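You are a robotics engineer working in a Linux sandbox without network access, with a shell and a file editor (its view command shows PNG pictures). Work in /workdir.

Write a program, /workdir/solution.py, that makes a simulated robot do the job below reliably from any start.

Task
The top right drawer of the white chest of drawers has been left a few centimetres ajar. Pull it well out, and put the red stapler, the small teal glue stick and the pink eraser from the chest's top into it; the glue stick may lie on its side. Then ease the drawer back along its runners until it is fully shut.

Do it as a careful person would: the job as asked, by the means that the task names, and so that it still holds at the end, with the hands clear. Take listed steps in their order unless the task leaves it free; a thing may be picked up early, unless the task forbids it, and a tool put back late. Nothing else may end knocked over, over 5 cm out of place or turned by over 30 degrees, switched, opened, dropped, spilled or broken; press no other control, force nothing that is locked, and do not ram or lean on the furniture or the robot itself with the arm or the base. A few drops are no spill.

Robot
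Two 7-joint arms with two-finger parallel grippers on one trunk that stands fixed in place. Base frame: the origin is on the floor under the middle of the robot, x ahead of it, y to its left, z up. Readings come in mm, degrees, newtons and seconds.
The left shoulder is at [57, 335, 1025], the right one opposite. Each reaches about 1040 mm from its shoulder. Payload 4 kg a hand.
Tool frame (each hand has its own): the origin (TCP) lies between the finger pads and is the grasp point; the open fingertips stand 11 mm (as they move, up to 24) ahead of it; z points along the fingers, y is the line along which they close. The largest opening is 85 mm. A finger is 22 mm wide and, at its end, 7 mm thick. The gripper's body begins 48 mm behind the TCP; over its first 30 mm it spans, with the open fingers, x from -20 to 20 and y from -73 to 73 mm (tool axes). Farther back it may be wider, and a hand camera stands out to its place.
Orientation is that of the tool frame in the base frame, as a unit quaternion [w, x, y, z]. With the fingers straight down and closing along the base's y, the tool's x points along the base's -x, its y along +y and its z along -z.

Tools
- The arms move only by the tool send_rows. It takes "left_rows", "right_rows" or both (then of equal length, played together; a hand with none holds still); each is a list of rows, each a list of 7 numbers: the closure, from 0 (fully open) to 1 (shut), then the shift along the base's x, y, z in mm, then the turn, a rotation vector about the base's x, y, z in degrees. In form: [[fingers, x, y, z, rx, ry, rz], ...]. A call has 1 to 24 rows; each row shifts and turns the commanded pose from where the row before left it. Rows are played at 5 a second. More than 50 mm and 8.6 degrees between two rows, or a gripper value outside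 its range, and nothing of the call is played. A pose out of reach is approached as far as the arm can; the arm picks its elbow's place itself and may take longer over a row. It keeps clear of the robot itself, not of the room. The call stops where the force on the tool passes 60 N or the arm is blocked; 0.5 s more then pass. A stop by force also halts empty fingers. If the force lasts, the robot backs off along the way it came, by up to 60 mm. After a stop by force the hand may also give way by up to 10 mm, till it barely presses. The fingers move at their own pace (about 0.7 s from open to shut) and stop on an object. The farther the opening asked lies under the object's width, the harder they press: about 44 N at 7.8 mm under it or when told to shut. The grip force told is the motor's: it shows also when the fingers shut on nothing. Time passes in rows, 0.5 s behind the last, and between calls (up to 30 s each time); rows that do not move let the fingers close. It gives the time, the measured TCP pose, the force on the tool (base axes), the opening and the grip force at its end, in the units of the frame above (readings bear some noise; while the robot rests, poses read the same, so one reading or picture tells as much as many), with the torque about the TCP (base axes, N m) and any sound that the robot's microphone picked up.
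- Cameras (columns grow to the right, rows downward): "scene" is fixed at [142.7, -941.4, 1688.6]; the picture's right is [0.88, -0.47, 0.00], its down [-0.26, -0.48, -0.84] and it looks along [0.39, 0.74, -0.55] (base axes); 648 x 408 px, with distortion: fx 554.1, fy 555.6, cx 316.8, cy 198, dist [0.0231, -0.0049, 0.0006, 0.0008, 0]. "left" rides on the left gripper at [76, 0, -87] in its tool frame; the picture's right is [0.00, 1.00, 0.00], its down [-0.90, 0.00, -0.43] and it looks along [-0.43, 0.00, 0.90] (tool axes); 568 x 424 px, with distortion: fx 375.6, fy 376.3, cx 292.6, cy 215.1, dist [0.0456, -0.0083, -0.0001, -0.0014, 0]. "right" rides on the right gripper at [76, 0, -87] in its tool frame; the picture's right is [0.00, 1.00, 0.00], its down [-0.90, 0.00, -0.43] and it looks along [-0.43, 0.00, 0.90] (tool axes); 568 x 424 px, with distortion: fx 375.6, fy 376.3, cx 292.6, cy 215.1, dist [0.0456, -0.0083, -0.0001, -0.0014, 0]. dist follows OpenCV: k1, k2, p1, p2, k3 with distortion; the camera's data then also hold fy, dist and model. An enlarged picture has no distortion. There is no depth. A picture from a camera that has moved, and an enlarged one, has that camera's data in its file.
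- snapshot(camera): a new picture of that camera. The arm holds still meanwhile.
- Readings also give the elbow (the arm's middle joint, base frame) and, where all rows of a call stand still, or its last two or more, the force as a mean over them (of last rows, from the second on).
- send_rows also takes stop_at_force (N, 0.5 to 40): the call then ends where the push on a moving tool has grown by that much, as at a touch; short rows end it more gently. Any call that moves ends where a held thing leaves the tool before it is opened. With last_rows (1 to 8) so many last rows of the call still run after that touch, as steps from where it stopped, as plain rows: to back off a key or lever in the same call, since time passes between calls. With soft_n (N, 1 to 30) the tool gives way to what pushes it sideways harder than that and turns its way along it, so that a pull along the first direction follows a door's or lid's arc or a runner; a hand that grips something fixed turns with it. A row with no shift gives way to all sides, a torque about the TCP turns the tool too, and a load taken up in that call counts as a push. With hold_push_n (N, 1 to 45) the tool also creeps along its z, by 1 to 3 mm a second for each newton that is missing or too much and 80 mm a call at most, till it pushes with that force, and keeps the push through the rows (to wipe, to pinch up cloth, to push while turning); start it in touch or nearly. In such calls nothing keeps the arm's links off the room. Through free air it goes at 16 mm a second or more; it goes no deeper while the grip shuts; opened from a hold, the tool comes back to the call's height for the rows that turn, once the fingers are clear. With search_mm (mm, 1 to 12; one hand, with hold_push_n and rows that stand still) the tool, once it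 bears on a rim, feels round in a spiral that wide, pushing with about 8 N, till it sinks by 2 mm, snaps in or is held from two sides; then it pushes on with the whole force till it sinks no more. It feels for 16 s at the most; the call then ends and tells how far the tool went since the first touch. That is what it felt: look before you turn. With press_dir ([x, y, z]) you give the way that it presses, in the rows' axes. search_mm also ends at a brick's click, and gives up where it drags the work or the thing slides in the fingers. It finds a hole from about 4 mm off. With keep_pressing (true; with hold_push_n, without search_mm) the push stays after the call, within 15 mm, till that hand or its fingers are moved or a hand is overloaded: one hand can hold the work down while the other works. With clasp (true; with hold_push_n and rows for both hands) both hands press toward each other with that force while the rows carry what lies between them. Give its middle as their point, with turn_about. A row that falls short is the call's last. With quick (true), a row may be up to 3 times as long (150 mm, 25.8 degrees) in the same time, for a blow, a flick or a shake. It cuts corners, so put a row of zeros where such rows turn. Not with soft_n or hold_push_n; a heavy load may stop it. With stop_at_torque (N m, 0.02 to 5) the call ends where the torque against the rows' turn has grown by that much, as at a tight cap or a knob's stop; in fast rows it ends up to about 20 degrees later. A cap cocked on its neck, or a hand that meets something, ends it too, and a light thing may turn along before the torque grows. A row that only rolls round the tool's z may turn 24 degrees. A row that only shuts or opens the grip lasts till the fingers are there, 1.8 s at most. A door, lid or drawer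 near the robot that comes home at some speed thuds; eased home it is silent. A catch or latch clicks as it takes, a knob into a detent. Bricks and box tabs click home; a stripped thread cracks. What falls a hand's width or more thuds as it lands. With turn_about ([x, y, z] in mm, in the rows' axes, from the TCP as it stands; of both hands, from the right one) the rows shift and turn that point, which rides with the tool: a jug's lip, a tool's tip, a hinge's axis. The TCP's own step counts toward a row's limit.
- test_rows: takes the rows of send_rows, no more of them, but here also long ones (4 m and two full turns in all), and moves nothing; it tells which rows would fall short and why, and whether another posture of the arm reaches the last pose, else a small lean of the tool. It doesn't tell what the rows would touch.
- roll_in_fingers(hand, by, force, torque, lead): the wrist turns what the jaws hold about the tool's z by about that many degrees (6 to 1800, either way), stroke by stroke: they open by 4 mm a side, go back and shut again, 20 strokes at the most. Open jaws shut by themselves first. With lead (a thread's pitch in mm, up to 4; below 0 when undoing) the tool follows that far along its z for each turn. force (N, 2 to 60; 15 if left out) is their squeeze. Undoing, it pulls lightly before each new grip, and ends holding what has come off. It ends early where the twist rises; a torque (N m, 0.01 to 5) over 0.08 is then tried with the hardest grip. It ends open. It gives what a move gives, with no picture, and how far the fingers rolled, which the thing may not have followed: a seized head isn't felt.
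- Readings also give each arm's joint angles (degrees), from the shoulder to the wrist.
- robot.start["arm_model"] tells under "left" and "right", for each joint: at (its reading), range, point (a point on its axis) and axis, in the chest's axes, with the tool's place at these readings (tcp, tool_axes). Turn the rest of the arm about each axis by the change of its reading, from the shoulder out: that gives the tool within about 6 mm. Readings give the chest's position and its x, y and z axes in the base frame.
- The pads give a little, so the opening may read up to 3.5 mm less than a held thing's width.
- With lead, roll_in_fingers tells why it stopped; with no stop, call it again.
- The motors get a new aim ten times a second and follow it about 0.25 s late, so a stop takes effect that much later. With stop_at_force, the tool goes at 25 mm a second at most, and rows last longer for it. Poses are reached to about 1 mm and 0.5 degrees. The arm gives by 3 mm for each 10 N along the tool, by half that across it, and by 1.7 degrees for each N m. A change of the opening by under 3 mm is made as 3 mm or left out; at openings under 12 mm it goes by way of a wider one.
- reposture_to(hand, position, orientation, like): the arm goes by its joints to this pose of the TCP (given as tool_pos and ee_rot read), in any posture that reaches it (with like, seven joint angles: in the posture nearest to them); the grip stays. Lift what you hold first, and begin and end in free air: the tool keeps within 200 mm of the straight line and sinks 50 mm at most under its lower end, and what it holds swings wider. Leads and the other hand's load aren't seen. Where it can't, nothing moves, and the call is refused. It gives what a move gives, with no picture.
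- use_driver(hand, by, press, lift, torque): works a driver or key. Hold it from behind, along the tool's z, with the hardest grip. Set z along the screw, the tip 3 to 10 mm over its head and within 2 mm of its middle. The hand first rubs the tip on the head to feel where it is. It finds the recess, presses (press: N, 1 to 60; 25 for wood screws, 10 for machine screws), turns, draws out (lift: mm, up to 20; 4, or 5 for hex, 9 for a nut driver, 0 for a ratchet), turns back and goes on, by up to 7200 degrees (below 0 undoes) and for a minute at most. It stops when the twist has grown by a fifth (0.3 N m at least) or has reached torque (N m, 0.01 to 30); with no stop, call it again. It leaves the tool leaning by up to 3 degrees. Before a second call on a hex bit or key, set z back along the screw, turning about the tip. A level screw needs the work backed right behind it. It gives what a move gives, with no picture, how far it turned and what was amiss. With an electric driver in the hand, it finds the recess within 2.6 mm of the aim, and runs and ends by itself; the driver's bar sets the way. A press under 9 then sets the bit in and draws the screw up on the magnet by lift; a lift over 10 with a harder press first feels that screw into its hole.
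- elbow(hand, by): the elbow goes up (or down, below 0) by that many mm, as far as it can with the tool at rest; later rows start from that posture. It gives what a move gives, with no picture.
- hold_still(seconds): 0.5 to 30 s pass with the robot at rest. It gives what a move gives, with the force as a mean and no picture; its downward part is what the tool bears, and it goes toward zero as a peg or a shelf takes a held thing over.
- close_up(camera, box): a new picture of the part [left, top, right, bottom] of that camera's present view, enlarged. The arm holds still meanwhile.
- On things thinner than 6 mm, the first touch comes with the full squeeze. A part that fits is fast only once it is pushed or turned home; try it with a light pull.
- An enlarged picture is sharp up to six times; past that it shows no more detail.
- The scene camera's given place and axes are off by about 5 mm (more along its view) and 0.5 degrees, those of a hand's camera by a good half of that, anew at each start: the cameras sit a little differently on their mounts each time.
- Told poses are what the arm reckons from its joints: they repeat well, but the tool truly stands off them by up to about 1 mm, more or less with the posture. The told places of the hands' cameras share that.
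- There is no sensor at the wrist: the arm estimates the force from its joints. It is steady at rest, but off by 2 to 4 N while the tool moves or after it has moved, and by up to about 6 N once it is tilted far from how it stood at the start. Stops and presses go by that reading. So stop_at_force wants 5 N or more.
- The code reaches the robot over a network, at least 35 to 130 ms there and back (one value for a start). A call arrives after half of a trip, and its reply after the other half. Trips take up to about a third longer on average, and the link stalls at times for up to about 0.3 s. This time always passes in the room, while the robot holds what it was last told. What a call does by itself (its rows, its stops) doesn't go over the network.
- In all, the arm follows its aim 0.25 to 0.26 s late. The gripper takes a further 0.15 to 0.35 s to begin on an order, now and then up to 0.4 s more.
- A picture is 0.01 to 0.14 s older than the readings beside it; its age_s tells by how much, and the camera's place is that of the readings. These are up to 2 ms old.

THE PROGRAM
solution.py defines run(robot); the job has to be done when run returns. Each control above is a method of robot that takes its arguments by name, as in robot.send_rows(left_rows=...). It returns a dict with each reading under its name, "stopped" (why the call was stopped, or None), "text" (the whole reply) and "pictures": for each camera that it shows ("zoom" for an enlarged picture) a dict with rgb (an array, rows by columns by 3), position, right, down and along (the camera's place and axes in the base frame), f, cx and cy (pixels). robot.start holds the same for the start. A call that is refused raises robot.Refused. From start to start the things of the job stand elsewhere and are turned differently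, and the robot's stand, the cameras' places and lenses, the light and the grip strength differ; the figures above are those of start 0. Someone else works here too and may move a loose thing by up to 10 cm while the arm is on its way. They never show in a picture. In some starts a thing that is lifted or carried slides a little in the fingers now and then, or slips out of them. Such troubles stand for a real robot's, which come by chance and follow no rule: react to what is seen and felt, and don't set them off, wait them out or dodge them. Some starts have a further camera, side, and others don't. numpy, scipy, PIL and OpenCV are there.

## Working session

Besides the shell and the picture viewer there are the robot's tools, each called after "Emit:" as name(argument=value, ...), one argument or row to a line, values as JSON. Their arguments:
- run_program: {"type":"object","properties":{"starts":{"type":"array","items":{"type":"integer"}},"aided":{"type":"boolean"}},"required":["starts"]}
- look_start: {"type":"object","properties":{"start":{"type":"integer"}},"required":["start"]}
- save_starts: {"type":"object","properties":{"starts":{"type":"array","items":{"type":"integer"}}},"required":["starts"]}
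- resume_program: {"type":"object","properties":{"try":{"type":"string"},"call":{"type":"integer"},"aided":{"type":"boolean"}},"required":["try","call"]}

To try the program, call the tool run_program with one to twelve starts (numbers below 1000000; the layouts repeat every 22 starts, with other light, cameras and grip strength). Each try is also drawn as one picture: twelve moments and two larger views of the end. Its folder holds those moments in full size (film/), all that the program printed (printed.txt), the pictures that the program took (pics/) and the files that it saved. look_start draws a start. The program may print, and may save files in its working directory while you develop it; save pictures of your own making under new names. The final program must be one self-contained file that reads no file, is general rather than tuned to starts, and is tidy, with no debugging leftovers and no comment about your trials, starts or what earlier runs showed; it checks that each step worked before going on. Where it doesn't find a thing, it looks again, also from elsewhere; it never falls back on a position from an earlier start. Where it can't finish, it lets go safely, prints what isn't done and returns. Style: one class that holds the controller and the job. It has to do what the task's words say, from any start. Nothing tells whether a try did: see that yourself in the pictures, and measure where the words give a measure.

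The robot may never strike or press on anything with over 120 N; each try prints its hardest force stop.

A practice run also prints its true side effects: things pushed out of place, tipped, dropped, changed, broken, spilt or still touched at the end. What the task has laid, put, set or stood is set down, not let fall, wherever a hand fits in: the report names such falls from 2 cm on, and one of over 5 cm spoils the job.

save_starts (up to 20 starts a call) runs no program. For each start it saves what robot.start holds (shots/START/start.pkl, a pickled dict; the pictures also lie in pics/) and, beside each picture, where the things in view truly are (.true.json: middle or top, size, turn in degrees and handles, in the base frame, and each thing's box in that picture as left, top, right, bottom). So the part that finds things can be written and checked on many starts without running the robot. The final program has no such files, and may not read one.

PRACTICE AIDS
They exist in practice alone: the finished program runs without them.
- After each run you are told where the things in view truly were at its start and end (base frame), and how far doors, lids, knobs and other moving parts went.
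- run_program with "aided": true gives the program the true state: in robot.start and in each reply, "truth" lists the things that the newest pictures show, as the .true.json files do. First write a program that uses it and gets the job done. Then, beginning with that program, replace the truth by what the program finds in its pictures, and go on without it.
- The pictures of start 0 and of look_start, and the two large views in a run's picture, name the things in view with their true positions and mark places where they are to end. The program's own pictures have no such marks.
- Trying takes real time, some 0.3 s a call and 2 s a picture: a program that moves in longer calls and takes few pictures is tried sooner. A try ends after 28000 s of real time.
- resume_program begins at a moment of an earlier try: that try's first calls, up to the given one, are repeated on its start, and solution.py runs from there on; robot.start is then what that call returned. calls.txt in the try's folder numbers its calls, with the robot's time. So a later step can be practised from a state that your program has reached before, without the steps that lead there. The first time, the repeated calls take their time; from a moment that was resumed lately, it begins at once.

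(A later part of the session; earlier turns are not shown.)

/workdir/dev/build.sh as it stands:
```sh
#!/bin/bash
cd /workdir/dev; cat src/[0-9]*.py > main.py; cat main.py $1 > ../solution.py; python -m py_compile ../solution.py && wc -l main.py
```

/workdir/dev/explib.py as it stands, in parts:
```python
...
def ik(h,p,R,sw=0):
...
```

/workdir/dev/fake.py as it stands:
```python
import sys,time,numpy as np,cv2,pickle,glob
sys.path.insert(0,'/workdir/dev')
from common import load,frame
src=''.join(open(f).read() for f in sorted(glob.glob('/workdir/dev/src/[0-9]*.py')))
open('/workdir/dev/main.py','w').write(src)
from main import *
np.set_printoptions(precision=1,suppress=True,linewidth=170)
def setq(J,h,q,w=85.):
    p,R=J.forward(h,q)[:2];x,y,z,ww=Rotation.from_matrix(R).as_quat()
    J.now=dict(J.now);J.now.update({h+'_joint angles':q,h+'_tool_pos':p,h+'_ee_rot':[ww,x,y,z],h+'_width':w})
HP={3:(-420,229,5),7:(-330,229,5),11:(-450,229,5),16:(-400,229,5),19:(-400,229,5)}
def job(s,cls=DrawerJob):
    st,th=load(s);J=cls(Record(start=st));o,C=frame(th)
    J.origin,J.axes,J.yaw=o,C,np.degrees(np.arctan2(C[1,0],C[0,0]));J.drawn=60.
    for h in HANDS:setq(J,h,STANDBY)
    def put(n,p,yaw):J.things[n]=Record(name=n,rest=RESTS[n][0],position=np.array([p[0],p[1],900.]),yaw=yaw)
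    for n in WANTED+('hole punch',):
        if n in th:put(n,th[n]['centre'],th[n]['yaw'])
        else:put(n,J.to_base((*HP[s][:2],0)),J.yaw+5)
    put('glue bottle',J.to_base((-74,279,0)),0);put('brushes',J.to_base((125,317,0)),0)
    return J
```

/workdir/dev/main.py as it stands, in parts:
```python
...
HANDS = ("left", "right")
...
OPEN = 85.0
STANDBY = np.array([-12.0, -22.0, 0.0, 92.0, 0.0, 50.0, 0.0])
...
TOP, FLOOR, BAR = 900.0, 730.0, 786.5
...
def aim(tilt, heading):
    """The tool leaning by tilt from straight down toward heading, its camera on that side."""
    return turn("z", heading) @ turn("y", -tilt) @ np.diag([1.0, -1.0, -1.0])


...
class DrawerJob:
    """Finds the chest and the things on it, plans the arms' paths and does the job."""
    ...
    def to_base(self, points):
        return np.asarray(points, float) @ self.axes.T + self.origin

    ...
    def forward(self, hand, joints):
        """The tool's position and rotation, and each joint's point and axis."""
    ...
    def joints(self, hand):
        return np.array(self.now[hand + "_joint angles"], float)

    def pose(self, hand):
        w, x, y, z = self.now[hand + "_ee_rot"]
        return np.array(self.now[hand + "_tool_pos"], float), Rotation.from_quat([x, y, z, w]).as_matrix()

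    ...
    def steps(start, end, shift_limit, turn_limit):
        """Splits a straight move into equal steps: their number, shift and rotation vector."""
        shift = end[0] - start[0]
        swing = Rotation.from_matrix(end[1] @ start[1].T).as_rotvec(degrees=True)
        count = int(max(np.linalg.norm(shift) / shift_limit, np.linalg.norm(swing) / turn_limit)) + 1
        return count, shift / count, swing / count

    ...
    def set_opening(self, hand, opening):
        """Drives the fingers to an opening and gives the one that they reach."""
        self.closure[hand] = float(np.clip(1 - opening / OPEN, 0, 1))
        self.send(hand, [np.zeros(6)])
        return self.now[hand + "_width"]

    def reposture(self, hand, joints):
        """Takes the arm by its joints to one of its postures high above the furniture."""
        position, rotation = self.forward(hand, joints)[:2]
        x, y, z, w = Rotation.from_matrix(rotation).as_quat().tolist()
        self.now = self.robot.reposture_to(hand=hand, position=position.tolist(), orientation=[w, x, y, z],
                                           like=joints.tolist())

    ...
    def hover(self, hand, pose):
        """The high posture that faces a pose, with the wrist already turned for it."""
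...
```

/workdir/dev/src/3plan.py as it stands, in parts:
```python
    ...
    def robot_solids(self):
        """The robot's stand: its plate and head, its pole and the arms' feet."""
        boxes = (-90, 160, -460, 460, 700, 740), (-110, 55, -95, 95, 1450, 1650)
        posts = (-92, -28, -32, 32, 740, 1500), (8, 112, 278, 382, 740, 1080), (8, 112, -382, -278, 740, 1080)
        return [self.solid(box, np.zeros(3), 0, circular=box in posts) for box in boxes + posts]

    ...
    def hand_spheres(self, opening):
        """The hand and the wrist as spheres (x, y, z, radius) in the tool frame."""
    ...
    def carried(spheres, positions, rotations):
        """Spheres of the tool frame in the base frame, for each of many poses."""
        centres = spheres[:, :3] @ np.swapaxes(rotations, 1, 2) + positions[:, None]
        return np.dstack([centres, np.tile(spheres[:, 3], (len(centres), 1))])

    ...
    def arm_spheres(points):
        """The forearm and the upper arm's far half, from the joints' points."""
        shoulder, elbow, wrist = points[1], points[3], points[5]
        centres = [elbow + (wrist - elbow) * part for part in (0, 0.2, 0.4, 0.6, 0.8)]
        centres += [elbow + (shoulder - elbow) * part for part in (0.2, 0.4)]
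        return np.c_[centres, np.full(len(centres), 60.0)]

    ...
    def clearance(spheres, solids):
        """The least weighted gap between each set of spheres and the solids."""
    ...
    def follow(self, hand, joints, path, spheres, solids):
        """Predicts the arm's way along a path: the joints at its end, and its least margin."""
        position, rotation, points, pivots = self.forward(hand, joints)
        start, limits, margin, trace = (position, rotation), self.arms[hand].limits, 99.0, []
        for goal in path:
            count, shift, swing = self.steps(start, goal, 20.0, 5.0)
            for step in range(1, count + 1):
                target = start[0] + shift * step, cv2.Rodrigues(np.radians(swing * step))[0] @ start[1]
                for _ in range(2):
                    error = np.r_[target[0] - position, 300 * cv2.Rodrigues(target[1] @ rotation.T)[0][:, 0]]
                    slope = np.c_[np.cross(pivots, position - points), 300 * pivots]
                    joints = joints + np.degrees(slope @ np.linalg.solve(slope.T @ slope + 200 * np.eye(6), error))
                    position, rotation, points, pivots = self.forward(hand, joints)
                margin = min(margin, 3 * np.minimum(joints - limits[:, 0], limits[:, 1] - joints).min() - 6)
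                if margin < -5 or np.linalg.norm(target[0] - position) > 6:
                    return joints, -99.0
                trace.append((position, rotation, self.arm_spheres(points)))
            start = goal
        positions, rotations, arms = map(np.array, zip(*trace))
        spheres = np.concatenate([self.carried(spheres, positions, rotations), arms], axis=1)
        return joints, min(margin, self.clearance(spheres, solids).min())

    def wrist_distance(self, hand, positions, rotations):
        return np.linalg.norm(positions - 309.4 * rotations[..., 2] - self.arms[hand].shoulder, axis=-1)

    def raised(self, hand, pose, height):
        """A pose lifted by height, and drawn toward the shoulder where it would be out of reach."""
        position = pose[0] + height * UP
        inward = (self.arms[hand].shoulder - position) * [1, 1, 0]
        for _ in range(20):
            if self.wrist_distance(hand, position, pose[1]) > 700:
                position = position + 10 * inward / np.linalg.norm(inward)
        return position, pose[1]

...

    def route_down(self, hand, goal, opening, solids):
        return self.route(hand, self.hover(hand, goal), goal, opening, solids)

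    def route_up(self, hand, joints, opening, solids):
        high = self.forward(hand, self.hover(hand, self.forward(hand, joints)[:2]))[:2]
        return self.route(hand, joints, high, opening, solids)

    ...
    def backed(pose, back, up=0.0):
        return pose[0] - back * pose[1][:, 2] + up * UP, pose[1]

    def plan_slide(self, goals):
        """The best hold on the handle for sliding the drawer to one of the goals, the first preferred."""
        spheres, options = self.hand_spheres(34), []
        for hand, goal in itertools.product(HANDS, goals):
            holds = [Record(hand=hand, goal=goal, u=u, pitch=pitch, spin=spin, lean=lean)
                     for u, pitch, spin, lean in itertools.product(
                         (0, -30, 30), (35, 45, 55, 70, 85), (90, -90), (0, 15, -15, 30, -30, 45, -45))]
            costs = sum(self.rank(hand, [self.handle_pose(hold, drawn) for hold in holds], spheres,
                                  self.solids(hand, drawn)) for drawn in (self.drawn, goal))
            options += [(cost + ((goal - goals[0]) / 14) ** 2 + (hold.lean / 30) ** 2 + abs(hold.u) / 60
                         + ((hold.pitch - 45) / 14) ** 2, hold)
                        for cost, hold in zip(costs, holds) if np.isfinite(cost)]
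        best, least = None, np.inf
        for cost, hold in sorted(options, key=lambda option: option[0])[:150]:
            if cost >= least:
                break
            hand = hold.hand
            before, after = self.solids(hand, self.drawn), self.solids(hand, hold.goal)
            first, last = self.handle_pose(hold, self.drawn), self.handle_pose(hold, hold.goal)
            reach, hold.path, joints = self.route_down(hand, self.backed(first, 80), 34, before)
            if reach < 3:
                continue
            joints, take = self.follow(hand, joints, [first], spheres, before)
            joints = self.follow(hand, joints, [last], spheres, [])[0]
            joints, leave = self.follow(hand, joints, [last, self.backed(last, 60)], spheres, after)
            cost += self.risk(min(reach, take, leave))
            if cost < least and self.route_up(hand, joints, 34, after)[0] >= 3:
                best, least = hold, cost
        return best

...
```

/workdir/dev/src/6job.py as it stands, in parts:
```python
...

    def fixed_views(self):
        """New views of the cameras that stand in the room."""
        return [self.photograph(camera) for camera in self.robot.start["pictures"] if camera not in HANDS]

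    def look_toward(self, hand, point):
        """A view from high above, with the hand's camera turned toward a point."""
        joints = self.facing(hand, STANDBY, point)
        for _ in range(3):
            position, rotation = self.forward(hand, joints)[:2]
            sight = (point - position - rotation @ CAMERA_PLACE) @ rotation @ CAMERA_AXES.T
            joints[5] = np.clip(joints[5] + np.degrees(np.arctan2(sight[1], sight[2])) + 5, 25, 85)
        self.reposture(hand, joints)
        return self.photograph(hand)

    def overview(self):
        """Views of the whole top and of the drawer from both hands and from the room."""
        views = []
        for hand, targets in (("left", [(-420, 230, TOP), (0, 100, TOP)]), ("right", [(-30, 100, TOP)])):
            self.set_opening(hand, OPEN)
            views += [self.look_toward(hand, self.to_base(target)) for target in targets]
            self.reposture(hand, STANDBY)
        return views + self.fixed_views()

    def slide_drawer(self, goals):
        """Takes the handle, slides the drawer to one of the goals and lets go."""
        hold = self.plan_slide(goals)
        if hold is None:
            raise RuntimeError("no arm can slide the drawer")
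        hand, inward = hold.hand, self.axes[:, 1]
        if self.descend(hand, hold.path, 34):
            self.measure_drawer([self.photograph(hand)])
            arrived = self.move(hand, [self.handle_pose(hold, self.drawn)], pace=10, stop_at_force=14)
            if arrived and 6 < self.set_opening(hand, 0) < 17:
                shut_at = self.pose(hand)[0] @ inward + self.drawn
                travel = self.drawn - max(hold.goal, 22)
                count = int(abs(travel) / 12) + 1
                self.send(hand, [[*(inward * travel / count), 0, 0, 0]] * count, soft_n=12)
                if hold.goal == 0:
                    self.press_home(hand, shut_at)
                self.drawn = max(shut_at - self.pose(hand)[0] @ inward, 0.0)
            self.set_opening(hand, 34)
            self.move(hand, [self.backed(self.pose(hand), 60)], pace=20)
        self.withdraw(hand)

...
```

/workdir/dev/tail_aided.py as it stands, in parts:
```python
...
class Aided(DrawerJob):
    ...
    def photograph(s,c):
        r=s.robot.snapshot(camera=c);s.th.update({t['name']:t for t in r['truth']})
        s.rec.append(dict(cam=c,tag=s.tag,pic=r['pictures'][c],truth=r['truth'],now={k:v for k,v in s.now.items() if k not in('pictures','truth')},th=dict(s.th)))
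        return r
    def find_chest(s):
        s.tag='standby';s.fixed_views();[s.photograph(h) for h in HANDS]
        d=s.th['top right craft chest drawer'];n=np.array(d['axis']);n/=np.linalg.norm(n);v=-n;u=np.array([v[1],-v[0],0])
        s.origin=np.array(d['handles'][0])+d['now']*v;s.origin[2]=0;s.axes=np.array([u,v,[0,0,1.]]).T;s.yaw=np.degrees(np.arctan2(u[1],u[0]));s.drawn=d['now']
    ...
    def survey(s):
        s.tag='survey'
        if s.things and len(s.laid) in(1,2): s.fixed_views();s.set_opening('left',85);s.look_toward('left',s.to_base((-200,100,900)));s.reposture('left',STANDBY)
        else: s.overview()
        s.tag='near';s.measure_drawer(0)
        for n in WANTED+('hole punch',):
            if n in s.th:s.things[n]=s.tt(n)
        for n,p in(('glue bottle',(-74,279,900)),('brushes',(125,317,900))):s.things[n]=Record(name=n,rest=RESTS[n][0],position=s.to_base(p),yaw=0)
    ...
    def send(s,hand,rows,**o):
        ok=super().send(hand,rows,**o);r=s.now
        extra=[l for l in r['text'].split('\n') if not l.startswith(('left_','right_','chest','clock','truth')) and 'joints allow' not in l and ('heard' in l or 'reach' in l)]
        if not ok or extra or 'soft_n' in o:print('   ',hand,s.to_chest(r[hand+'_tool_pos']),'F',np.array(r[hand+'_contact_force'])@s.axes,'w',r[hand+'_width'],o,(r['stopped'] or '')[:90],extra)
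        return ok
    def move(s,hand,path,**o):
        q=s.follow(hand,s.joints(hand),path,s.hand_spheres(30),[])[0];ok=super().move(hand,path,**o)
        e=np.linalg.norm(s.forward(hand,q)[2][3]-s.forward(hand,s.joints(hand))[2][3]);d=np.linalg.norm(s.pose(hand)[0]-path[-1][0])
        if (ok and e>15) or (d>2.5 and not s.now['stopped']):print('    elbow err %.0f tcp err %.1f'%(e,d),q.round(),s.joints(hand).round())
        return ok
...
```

View /workdir/dev/m1.png

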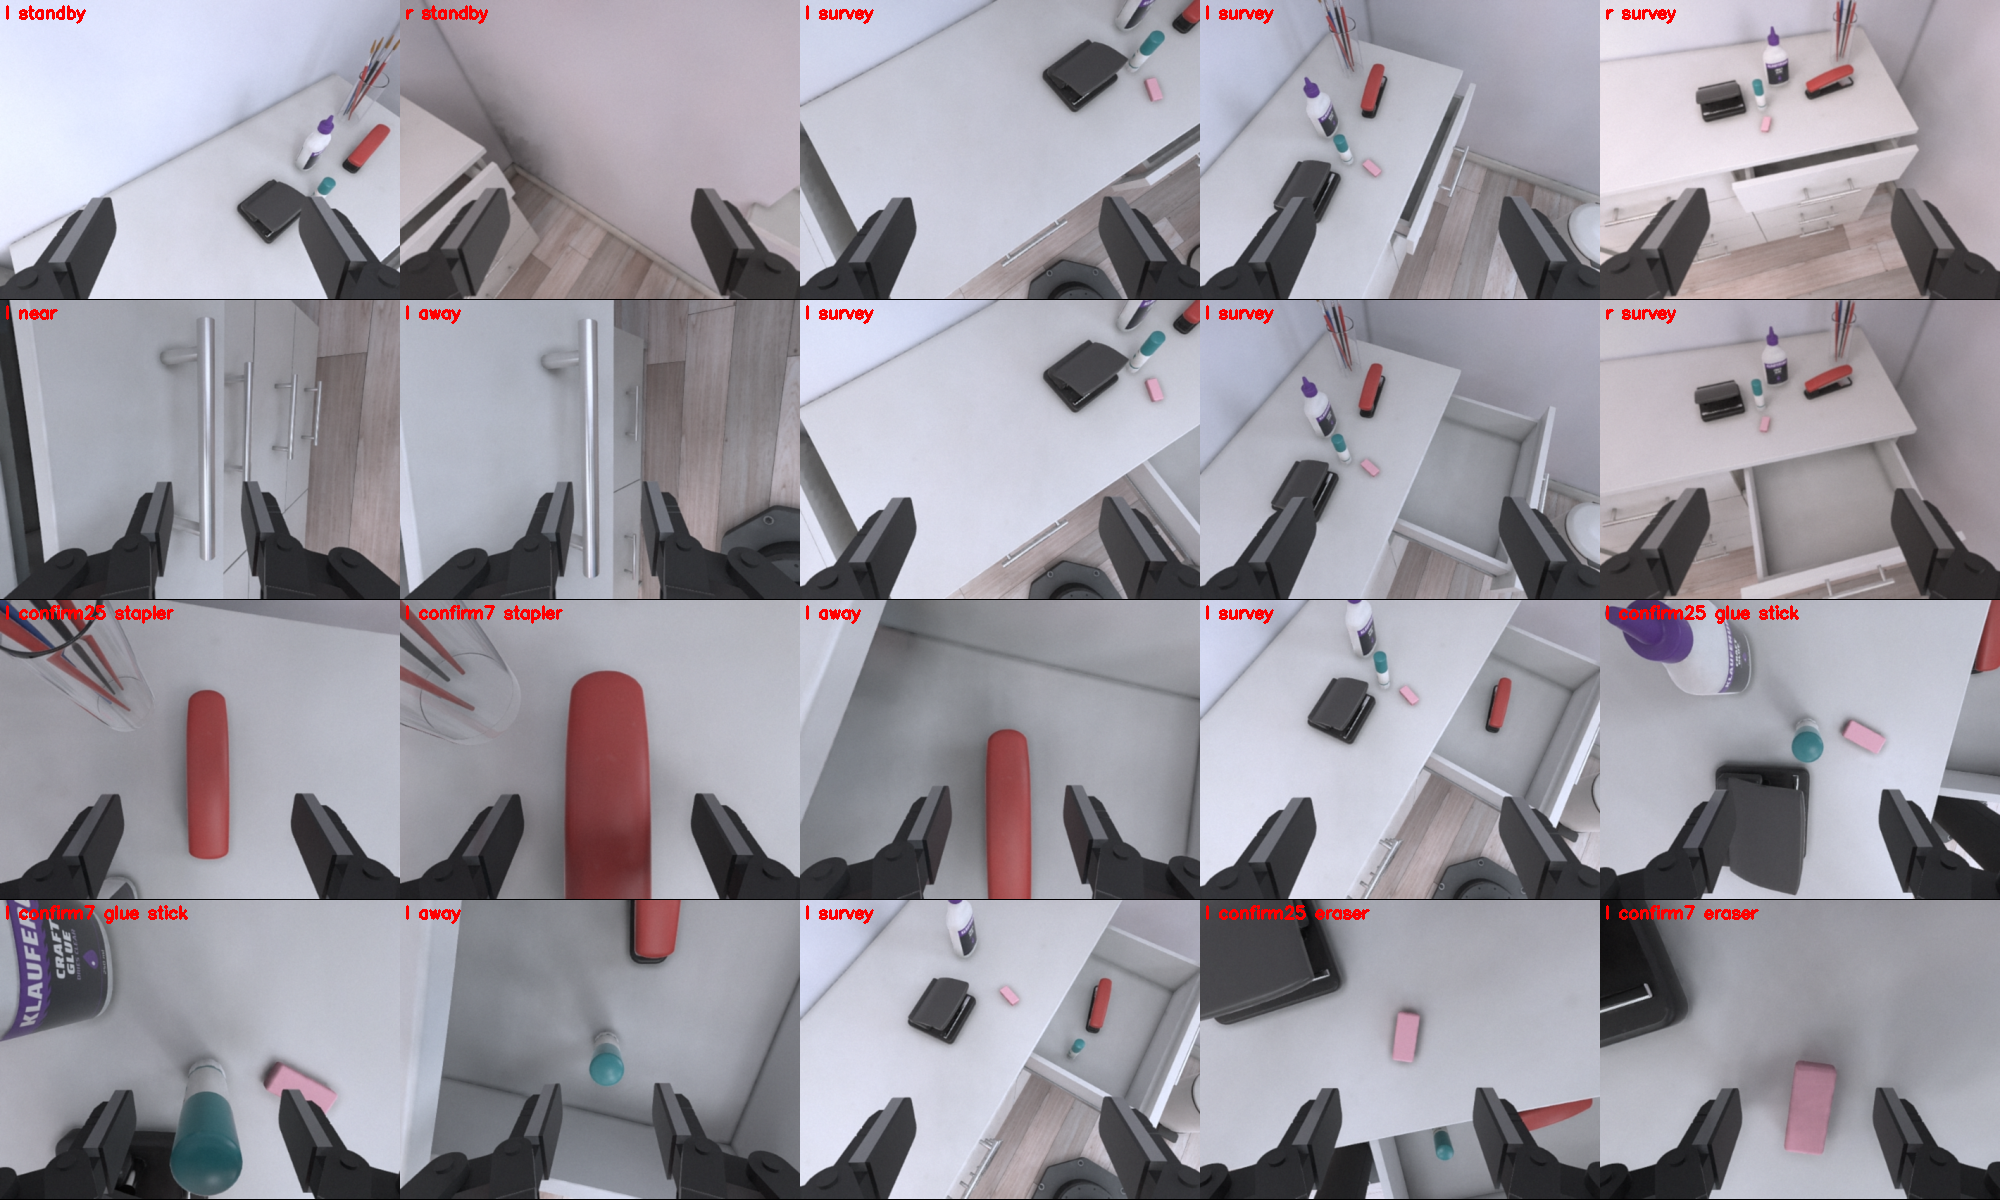

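```bash
cd /workdir/dev; python - <<'E'
p='src/3plan.py';s=open(p).read()
a=s.index('    def raised(');b=s.index('    def route_down')
s=s[:a]+'''    def raised(self, hand, pose, lift):
        """A pose shifted by lift, and drawn toward the shoulder where it would be out of reach."""
        position = pose[0] + lift
        inward = (self.arms[hand].shoulder - position) * [1, 1, 0]
        for _ in range(20):
            if self.wrist_distance(hand, position, pose[1]) > 700:
                position = position + 10 * inward / np.linalg.norm(inward)
        return position, pose[1]

    def route(self, hand, joints, low, goal, opening, solids):
        """The best of a few ways to a pose, some by way of a point above low: (margin, path, last joints)."""
        spheres, best = self.hand_spheres(opening), (-np.inf, [goal], joints)
        for lift in (None, (0, 0, 70), (0, 0, 160), (0, 0, 260), (110, 0, 200), (-110, 0, 160)):
            path = [self.raised(hand, low, np.array(lift)), goal] if lift else [goal]
            end, margin = self.follow(hand, joints, path, spheres, solids)
            if margin > best[0] + 1:
                best = margin, path, end
            if margin >= 30:
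                break
        return best

'''+s[b:]
s=s.replace("self.route(hand, self.hover(hand, goal), goal, opening, solids)","self.route(hand, self.hover(hand, goal), goal, goal, opening, solids)")
s=s.replace('''        high = self.forward(hand, self.hover(hand, self.forward(hand, joints)[:2]))[:2]
        return self.route(hand, joints, high, opening, solids)''','''        low = self.forward(hand, joints)[:2]
        return self.route(hand, joints, low, self.forward(hand, self.hover(hand, low))[:2], opening, solids)''')
s=s.replace("[last, self.backed(last, 60)]","[last, self.backed(last, 45)]")
open(p,'w').write(s)
p='src/6job.py';s=open(p).read()
a=s.index('    def fixed_views');b=s.index('    def look_toward')
s=s[:a]+s[b:]
a=s.index('    def overview');b=s.index('    def slide_drawer')
s=s[:a]+'''    def overview(self):
        """Views of the whole top and of the open drawer, from both hands."""
        views = []
        for hand in HANDS:
            targets = [(-450, 230, TOP)] * (hand == "left") + [(-20, 250, TOP + 80)]
            targets += [(0, 30 - self.drawn / 2, 800)] * (self.drawn > 100 or hand == "left")
            self.set_opening(hand, OPEN)
            views += [self.look_toward(hand, self.to_base(target)) for target in targets]
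            self.reposture(hand, STANDBY)
        return views

'''+s[b:]
s=s.replace('''                travel = self.drawn - max(hold.goal, 22)
                count = int(abs(travel) / 12) + 1
                self.send(hand, [[*(inward * travel / count), 0, 0, 0]] * count, soft_n=12)
''','''                for _ in range(2):
                    travel = shut_at - self.pose(hand)[0] @ inward - max(hold.goal, 22)
                    count = int(abs(travel) / 12) + 1
                    if abs(travel) > 10:
                        self.send(hand, [[*(inward * travel / count), 0, 0, 0]] * count, soft_n=12)
''').replace("self.backed(self.pose(hand), 60)","self.backed(self.pose(hand), 45)")
open(p,'w').write(s)
s=open('tail_aided.py').read()
s=s.replace("s.tag='standby';s.fixed_views();[s.photograph(h) for h in HANDS]","s.tag='standby';[s.photograph(h) for h in HANDS]")
s=s.replace("if s.things and len(s.laid) in(1,2): s.fixed_views();s.set_opening('left',85);s.look_toward('left',s.to_base((-200,100,900)));s.reposture('left',STANDBY)\n        else: s.overview()",
"s.n=getattr(s,'n',0)+1\n        if s.n==1 or len(s.laid)==3:s.overview()\n        else:s.set_opening('left',85);s.look_toward('left',s.to_base((-200,100,900)));s.reposture('left',STANDBY)")
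s=s.replace("if not ok or extra or 'soft_n' in o:print","if (not ok and o.get('stop_at_force')!=7) or extra or 'soft_n' in o:print").replace("[:90]","[:60]")
s=s.replace("        q=s.follow(hand,s.joints(hand),path","        if o.get('stop_at_force')==7:\n            ok=super().move(hand,path,**o);print('    touch %.1f'%(s.pose(hand)[0][2]-path[0][0][2]-8),ok);return ok\n        q=s.follow(hand,s.joints(hand),path")
s=s.replace("(d>2.5 and","(d>4 and")
open('tail_aided.py','w').write(s)
E
./build.sh tail_aided.py; python t1.py 1 14 | cut -c1-150
```

```text
722 main.py
1 open ('left', 225, 0, 35, -90, -45, 2) shut None 5.8s
    stapler 730.0 cost 7.1 carry 4.3 right x -15.0 tilt 24 axis 0 skew -8 open 79.5 m 24 h 35 2 -> [-67.  -31.9] 30 2.7s
    glue stick 730.0 cost 23.1 carry 12.8 left x 0 tilt 36 axis 0 skew 15 open 69 m 13 h 130 2 -> [ 40.  -66.8] 0 5.9s
    eraser 730.0 cost 7.0 carry 6.4 right x 0.0 tilt 0 axis 180 skew 0 open 64 m 44 h 35 2 -> [120.  -66.8] -45 3.3s
14 open ('left', 305, 0, 35, 90, 15, 1) shut ('left', 0, -30, 35, 90, 0, 2) 2.1s
    stapler 730.0 cost 2.3 carry 1.9 left x 0.0 tilt 0 axis 0 skew 0 open 79.5 m 41 h 35 3 -> [-80.  -59.4] -30 2.6s
    glue stick 730.0 cost 2.2 carry 1.9 left x 0 tilt 0 axis 0 skew 345 open 69 m 42 h 35 3 -> [-160.  -106.8] 0 1.6s
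    eraser 730.0 cost 3.0 carry 2.8 left x 0.0 tilt 12 axis 0 skew 0 open 64 m 44 h 35 3 -> [  40.  -154.1] -30 3.8s
```

Emit:
run_program(
  starts=[1,8,10,17],
  aided=true,
)

```text
start 1: the program crashed; ended at 237 s after 108 calls; force stops 0; side effects: none; picture: runs/008_start1/film.png
truly, at the start (base frame, mm): top right craft chest drawer middle [547.0, -244.0, 768.0], slid to 60.0 (shut 0.0, open 343.0); glue stick middle [761.0, -83.0, 948.0], turned -58.0 degrees; stapler middle [629.0, -413.0, 916.0], turned 98.0 degrees; eraser middle [479.0, -376.0, 906.0], turned -84.0 degrees; hole punch lever middle [640.0, -25.0, 958.0], turned to -0.0 degrees (shut 0.0, open 16.0); hole punch middle [650.0, -24.0, 919.0], turned -85.0 degrees; stapler arm middle [629.0, -412.0, 941.0], turned to -0.0 degrees (shut 0.0, open 9.0); glue bottle middle [700.0, -170.0, 987.0], turned -82.0 degrees; art brush middle [745.0, -389.0, 1026.0], turned -72.0 degrees; art brush middle [755.0, -383.0, 1026.0], turned -40.0 degrees; art brush middle [753.0, -355.0, 1024.0], turned 5.0 degrees; art brush middle [760.0, -366.0, 1026.0], turned 8.0 degrees; tall glass middle [738.0, -369.0, 975.0], turned -90.0 degrees
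truly, at the end (base frame, mm): top right craft chest drawer middle [382.0, -244.0, 768.0], slid to 224.8 (shut 0.0, open 343.0); glue stick middle [354.0, -285.0, 779.0], turned -105.0 degrees; top right craft chest drawer inside top [441.0, -244.0, 730.0], turned -90.0 degrees; stapler middle [389.0, -177.0, 746.0], turned -60.0 degrees; eraser middle [354.0, -364.0, 736.0], turned -135.0 degrees; art brush middle [745.0, -389.0, 1026.0], turned -72.0 degrees; art brush middle [755.0, -383.0, 1026.0], turned -40.0 degrees; art brush middle [753.0, -355.0, 1024.0], turned 5.0 degrees; art brush middle [760.0, -366.0, 1026.0], turned 8.0 degrees
truly, parts that move: top right craft chest drawer slides from 0 (shut) to 343 (open) mm: 60 at the start, 60 to 224.8 on the way, 224.8 at the end; hole punch lever turns from 0 (shut) to 16 (open) degrees: -0 at the start, -0 to -0 on the way, -0 at the end; stapler arm turns from 0 (shut) to 9 (open) degrees: -0 at the start, -0 to -0 on the way, -0 at the end; second right craft chest drawer slides from 0 (shut) to 343 (open) mm: 0 at the start, 0 to 0 on the way, 0 at the end; top left craft chest drawer slides from 0 (shut) to 343 (open) mm: 0 at the start, 0 to 0 on the way, 0 at the end
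    elbow err 20 tcp err 0.6 [ 34.  55. -43. 128. -24. -57. -94.] [ 37.  53. -39. 129. -23. -56. -98.]
    left [  -2.3 -215.2  788.1] F [ 1.9  9.8 -2.5] w 11.5 {'soft_n': 12}  []
    left [  -2.3 -226.8  788.2] F [ 0.7 10.8 -1. ] w 11.5 {'soft_n': 12}  []
    elbow err 6 tcp err 10.9 [  61.   59.  -44.  129.  -43.  -75. -102.] [  62.   59.  -44.  129.  -43.  -76. -102.]
    left [ -34.  -283.6  855.2] F [-0.2 -0.1  0.6] w 33.9 {}  ["left hand out of reach, approached as far as the arm can: row 2 (row 2: the arm would meet the robot's body; short by 29.0 mm and 0.0 degrees)"]
    elbow err 473 tcp err 460.3 [ -12.   31. -128.   87. -124.  -78.   -0.] [  53.   79.  -79.  129.  -46. -103.  -76.]
    elbow err 26 tcp err 1.1 [  11.   45. -138.   87. -102. -103.  -12.] [   8.   43. -136.   87. -106.  -99.  -12.]
pick stapler 730.0 cost 7.1 right [-15.    0.   47.8] tilt 24 skew -8 t 82.4
  w 35.2 True
    elbow err 75 tcp err 2.0 [  59.   15.   15.  107.   21.   66. -114.] [  87.   20.   54.  108.    9.   62. -100.]
    touch 1.6 False
pick glue stick 730.0 cost 23.1 left [ 0  0 74] tilt 36 skew 15 t 132.1
  w 24.8 True
    touch 1.2 False
pick eraser 730.0 cost 7.0 right [ 0.   0.  26.2] tilt 0 skew 0 t 181.0
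  w 17.9 True
    touch 0.3 False
end 236.6 {'stapler', 'glue stick', 'eraser'} 224.8
Traceback (most recent call last):
  File "solution.py", line 775, in run
    try:J.run()
        ~~~~~^^
  File "solution.py", line 717, in run
    self.slide_drawer([0])
    ~~~~~~~~~~~~~~~~~^^^^^
  File "solution.py", line 610, in slide_drawer
    raise RuntimeError("no arm can slide the drawer")
RuntimeError: no arm can slide the drawer

start 8: the program ran to its end; ended at 264 s after 130 calls; force stops 0; side effects: none; picture: runs/008_start8/film.png
truly, at the start (base frame, mm): top right craft chest drawer middle [772.0, 73.0, 768.0], slid to 60.0 (shut 0.0, open 343.0); glue stick middle [907.0, 82.0, 948.0], turned 125.0 degrees; stapler middle [914.0, -57.0, 916.0], turned 100.0 degrees; eraser middle [732.0, 241.0, 906.0], turned 78.0 degrees; hole punch lever middle [632.0, 343.0, 958.0], turned to -0.0 degrees (shut 0.0, open 16.0); hole punch middle [639.0, 351.0, 919.0], turned -40.0 degrees
truly, at the end (base frame, mm): top right craft chest drawer middle [814.0, 116.0, 768.0], slid to -0.0 (shut 0.0, open 343.0)
truly, parts that move: top right craft chest drawer slides from 0 (shut) to 343 (open) mm: 60 at the start, -0 to 298.5 on the way, -0 at the end; hole punch lever turns from 0 (shut) to 16 (open) degrees: -0 at the start, -0 to -0 on the way, -0 at the end; stapler arm turns from 0 (shut) to 9 (open) degrees: -0 at the start, -0 to -0 on the way, -0 at the end; second right craft chest drawer slides from 0 (shut) to 343 (open) mm: 0 at the start, 0 to 0 on the way, 0 at the end; top left craft chest drawer slides from 0 (shut) to 343 (open) mm: 0 at the start, 0 to 0 on the way, 0 at the end; third right craft chest drawer slides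 from 0 (shut) to 343 (open) mm: 0 at the start, 0 to 0 on the way, 0 at the end
    left [  -2.5 -301.5  789.7] F [-3.4  3.3  1.9] w 11.2 {'soft_n': 12}  []
pick glue stick 730.0 cost 4.3 left [ 0  0 74] tilt 54 skew 240 t 67.2
  w 24.4 True
    touch 0.7 False
pick eraser 730.0 cost 8.3 right [ 0.  0. 26.] tilt 45 skew -8 t 106.7
  w 18.8 True
    touch 0.7 False
pick stapler 730.0 cost 26.4 left [45.   0.  40.6] tilt 54 skew 32 t 147.8
  w 35.2 True
    touch 2.0 False
    elbow err 37 tcp err 0.9 [ 86.  62.   3.  89.  86.  61. -84.] [ 92.  63.  13.  89.  80.  55. -83.]
    left [ -3.1 -27.5 787.6] F [-1.  -4.5 -0.6] w 11.6 {'soft_n': 12}  []
    left [ -3.4  -1.7 787.7] F [ -5.2 -17.6  -0.3] w 11.6 {'stop_at_force': 20}  ['heard: click']
    elbow err 7 tcp err 15.2 [  59.   61.   19.  109.  140.   47. -123.] [  57.   61.   19.  109.  140.   46. -123.]
end 264.0 {'eraser', 'glue stick', 'stapler'} -0.0

start 10: the program ran to its end; ended at 249 s after 130 calls; force stops 0; side effects: none; picture: runs/008_start10/film.png
truly, at the start (base frame, mm): top right craft chest drawer middle [807.0, 109.0, 768.0], slid to 60.0 (shut 0.0, open 343.0); glue stick middle [711.0, 182.0, 948.0], turned -52.0 degrees; top right craft chest drawer inside top [848.0, 150.0, 730.0], turned -45.0 degrees; stapler middle [888.0, -38.0, 916.0], turned -90.0 degrees; eraser middle [759.0, 71.0, 906.0], turned 57.0 degrees; hole punch lever middle [635.0, 412.0, 958.0], turned to -0.0 degrees (shut 0.0, open 16.0); hole punch middle [641.0, 420.0, 919.0], turned -40.0 degrees
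truly, at the end (base frame, mm): top right craft chest drawer middle [849.0, 151.0, 768.0], slid to 0.0 (shut 0.0, open 343.0); glue stick middle [804.0, 276.0, 779.0], turned -60.0 degrees; stapler middle [967.0, 131.0, 746.0], turned -34.0 degrees; eraser middle [828.0, 186.0, 736.0], turned 15.0 degrees; hole punch lever middle [635.0, 412.0, 958.0], turned to -0.0 degrees (shut 0.0, open 16.0)
truly, parts that move: top right craft chest drawer slides from 0 (shut) to 343 (open) mm: 60 at the start, -0 to 300.8 on the way, 0 at the end; hole punch lever turns from 0 (shut) to 16 (open) degrees: -0 at the start, -0 to -0 on the way, -0 at the end; stapler arm turns from 0 (shut) to 9 (open) degrees: -0 at the start, -0 to -0 on the way, -0 at the end; second right craft chest drawer slides from 0 (shut) to 343 (open) mm: 0 at the start, 0 to 0 on the way, 0 at the end; top left craft chest drawer slides from 0 (shut) to 343 (open) mm: 0 at the start, 0 to 0 on the way, 0 at the end
    right [  29.6 -303.3  790. ] F [ 0.6  6.6 -0.1] w 11.2 {'soft_n': 12}  []
    elbow err 4 tcp err 4.3 [-38.  43. -46. 129. -20.  -6. -17.] [-39.  43. -46. 129. -20.  -5. -17.]
pick stapler 730.0 cost 23.6 left [-45.    0.   51.4] tilt 54 skew 32 t 63.2
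  w 35.2 True
    touch 0.6 False
pick glue stick 730.0 cost 1.3 left [ 0  0 74] tilt 12 skew 45 t 109.6
  w 24.8 True
    touch -0.3 False
pick eraser 730.0 cost 2.8 right [ 0.   0.  27.3] tilt 36 skew 0 t 145.2
  w 18.8 True
    touch 0.8 False
    right [ 30.4 -28.3 790. ] F [-0.4 -9.3  2.7] w 11.2 {'soft_n': 12}  []
    right [ 30.2  -2.5 789.7] F [ 0.8 -2.3  0.3] w 11.2 {'stop_at_force': 20} stopped in row 12 (right hand): the force on the tool change ['heard: click']
end 249.4 {'eraser', 'stapler', 'glue stick'} 0.0

start 17: the program ran to its end; ended at 260 s after 130 calls; force stops 0; side effects: none; picture: runs/008_start17/film.png
truly, at the start (base frame, mm): top right craft chest drawer middle [807.0, 38.0, 768.0], slid to 60.0 (shut 0.0, open 343.0); glue stick middle [948.0, 344.0, 948.0], turned 101.0 degrees; top right craft chest drawer inside top [849.0, 79.0, 730.0], turned -45.0 degrees; stapler middle [968.0, -36.0, 916.0], turned -150.0 degrees; eraser middle [673.0, 139.0, 906.0], turned -14.0 degrees; hole punch lever middle [651.0, 438.0, 958.0], turned to -0.0 degrees (shut 0.0, open 16.0); hole punch middle [658.0, 445.0, 919.0], turned -40.0 degrees; top left craft chest drawer middle [504.0, 425.0, 768.0], slid to 0.0 (shut 0.0, open 343.0)
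truly, at the end (base frame, mm): top right craft chest drawer middle [849.0, 80.0, 768.0], slid to -0.0 (shut 0.0, open 343.0); glue stick middle [879.0, -1.0, 779.0], turned 16.0 degrees; stapler middle [964.0, 80.0, 746.0], turned 166.0 degrees; eraser middle [833.0, 175.0, 736.0], turned -30.0 degrees
truly, parts that move: top right craft chest drawer slides from 0 (shut) to 343 (open) mm: 60 at the start, 0 to 300.6 on the way, -0 at the end; hole punch lever turns from 0 (shut) to 16 (open) degrees: -0 at the start, -0 to -0 on the way, -0 at the end; top left craft chest drawer slides from 0 (shut) to 343 (open) mm: 0 at the start, 0 to 0 on the way, 0 at the end; stapler arm turns from 0 (shut) to 9 (open) degrees: -0 at the start, -0 to -0 on the way, -0 at the end; second right craft chest drawer slides from 0 (shut) to 343 (open) mm: 0 at the start, 0 to 0 on the way, 0 at the end
    right [  29.8 -303.2  790.6] F [0.5 3.9 1. ] w 11.2 {'soft_n': 12}  []
pick stapler 730.0 cost 7.8 right [45.   0.  40.6] tilt 45 skew -8 t 63.3
  w 34.9 True
    touch 1.0 False
pick glue stick 730.0 cost 21.1 left [ 0  0 74] tilt 62 skew 285 t 103.6
  w 24.1 True
    touch 0.7 False
    elbow err 16 tcp err 0.6 [ -79.   14. -133.   87.   22.   60.   -4.] [ -73.   16. -131.   87.   26.   61.   -7.]
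pick eraser 730.0 cost 1.7 left [ 0.  0. 28.] tilt 24 skew 0 t 160.7
  w 18.4 True
    touch 1.5 False
    elbow err 35 tcp err 1.2 [-16.  28.   7. 128. -79.  36.  47.] [-26.  28.  -7. 127. -74.  30.  44.]
    right [ 30.  -27.5 790.2] F [-0.4 -7.4  2.5] w 11.2 {'soft_n': 12}  []
    right [ 29.9  -2.1 790.1] F [ 1.1 -1.9 -0.2] w 11.2 {'stop_at_force': 20} stopped in row 12 (right hand): the force on the tool change ['heard: click']
end 260.4 {'stapler', 'eraser', 'glue stick'} -0.0
```

```bash
cd /workdir/dev; cat > t3.py <<'E'
from fake import *
J=job(1)
q=np.array([53,79,-79,129,-46,-103,-76.]);p,R,P,A=J.forward('left',q)
print(p,P[[1,3,5]])
sp=J.hand_spheres(34);S=np.r_[J.carried(sp,p[None],R[None])[0],J.arm_spheres(P)]
for s in J.robot_solids():
    m=J.clearance(S[:,None],[s]);k=m.argmin();print(np.array(s[:3]),m[k].round(),S[k])
E
python t3.py
cat > tail_probe.py <<'E'

np.set_printoptions(precision=0,suppress=True,linewidth=170)
def run(robot):
    J=DrawerJob(robot)
    for h in HANDS:J.reposture(h,STANDBY)
    def test(h,goal):
        n,d,w=J.steps(J.pose(h),goal,1e4,1e4)
        return robot.test_rows(**{h+'_rows':[[0,*d,*w]]})['text']
    h='left'
    for hov,goals in ((np.array([60,10,0,60,0,70,0.]),[((100,0,800),aim(0,-70)),((-60,60,800),aim(0,-70)),((60,-330,800),aim(0,-70)),((130,-30,720),aim(0,-70)),((300,-60,1150),aim(75,-20)),((250,-200,900),aim(60,-20)),((200,-150,1350),aim(60,-50))]),):
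        J.reposture(h,hov)
        for p,R in goals:
            t=test(h,(np.array(p,float),R));print(p,t[:420])
E
./build.sh tail_probe.py
```

```text
[ 131.8 -206.8  850. ] [[  64.3  333.2 1024.7]
 [ 316.3    7.3 1111.2]
 [  11.5   11.1 1033.9]]
[ 35.   0. 720.] 79.0 [ 125.3 -215.   822.9    3.5]
[ -27.5    0.  1550. ] 99.0 [ 159.1 -215.9  846.1    3.5]
[ -60.    0. 1120.] -14.0 [  11.7   10.5 1033.8   54. ]
[ 60. 330. 910.] 99.0 [ 159.1 -215.9  846.1    3.5]
[  60. -330.  910.] 65.0 [ 119.5 -224.9  830.9    3.5]
722 main.py
```

Emit:
run_program(
  starts=[7],
)

```text
start 7: the program ran to its end; ended at 20 s after 10 calls; force stops 0; side effects: none; picture: runs/009_start7/film.png
truly, at the start (base frame, mm): top right craft chest drawer middle [701.0, 285.0, 768.0], slid to 60.0 (shut 0.0, open 343.0); glue stick middle [617.0, 471.0, 948.0], turned -4.0 degrees; stapler middle [821.0, 373.0, 916.0], turned -148.0 degrees; eraser middle [700.0, 499.0, 906.0], turned -93.0 degrees; glue bottle middle [757.0, 445.0, 987.0], turned -37.0 degrees
truly, at the end (base frame, mm): top right craft chest drawer middle [701.0, 285.0, 768.0], slid to 60.0 (shut 0.0, open 343.0); glue stick middle [617.0, 471.0, 948.0], turned -4.0 degrees; stapler middle [821.0, 373.0, 916.0], turned -148.0 degrees; eraser middle [700.0, 499.0, 906.0], turned -93.0 degrees
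truly, parts that move: top right craft chest drawer slides from 0 (shut) to 343 (open) mm: 60 at the start, 60 to 60 on the way, 60 at the end
(100, 0, 800) every row is in reach
(-60, 60, 800) left hand would fall short: row 1 (row 1: the arm would meet the robot's body; short by 185.0 mm and 11.0 degrees; no clear posture reaches the last pose from here)
(60, -330, 800) left hand would fall short: row 1 (row 1: the arm would meet the other arm; short by 251.0 mm and 17.0 degrees; no clear posture reaches the last pose from here)
(130, -30, 720) left hand would fall short: row 1 (row 1: the arm would meet the robot's body; short by 38.0 mm and 2.0 degrees; no clear posture reaches the last pose from here)
(300, -60, 1150) every row is in reach
(250, -200, 900) every row is in reach
(200, -150, 1350) left hand would fall short: row 1 (row 1: the arm would meet the robot's body; short by 45.0 mm and 7.0 degrees; no clear posture reaches the last pose from here; it does with the tool turned by [-11.0, -10.0, 0.0] degrees about the base axes)
```

```bash
cd /workdir/dev; cat > t3.py <<'E'
from fake import *
from explib import ik
J=job(1)
for H in([0,8,0,68,0,66,0],):
  for h in HANDS:
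    p,R,P,A=J.forward(h,np.array(H,float));print(p,P[3])
    for sw in(0,30,-30):
        q=ik(h,p,Rotation.from_matrix(R),sw);f=J.forward(h,q);print(h,sw,q.round(),f[0],f[2][3])
E
python t3.py
```

```text
[ 614.1  328.3 1273.6] [ 118.6  335.2 1441.4]
left 0 [ 0.  8.  0. 68.  0. 66. -0.] [ 614.2  326.6 1273.4] [ 118.6  334.9 1441.4]
left 30 [ 52.  18.  77.  68. -30.  71.  19.] [ 628.7  324.  1269.7] [ 151.6  231.1 1423.5]
left -30 [-51.  18. -77.  68.  31.  71. -20.] [ 599.7  324.  1277.1] [ 128.9  431.5 1427.4]
[ 614.  -328.8 1273.5] [ 118.4 -335.5 1441.4]
right 0 [ 0.  8. -0. 68.  0. 66. -0.] [ 614.  -327.7 1273.4] [ 118.4 -335.3 1441.4]
right 30 [-51.  18. -77.  68.  31.  71. -20.] [ 599.6 -325.  1277.1] [ 128.6 -431.9 1427.4]
right -30 [ 52.  18.  77.  68. -31.  71.  20.] [ 628.4 -325.  1269.6] [ 151.4 -231.5 1423.6]
```

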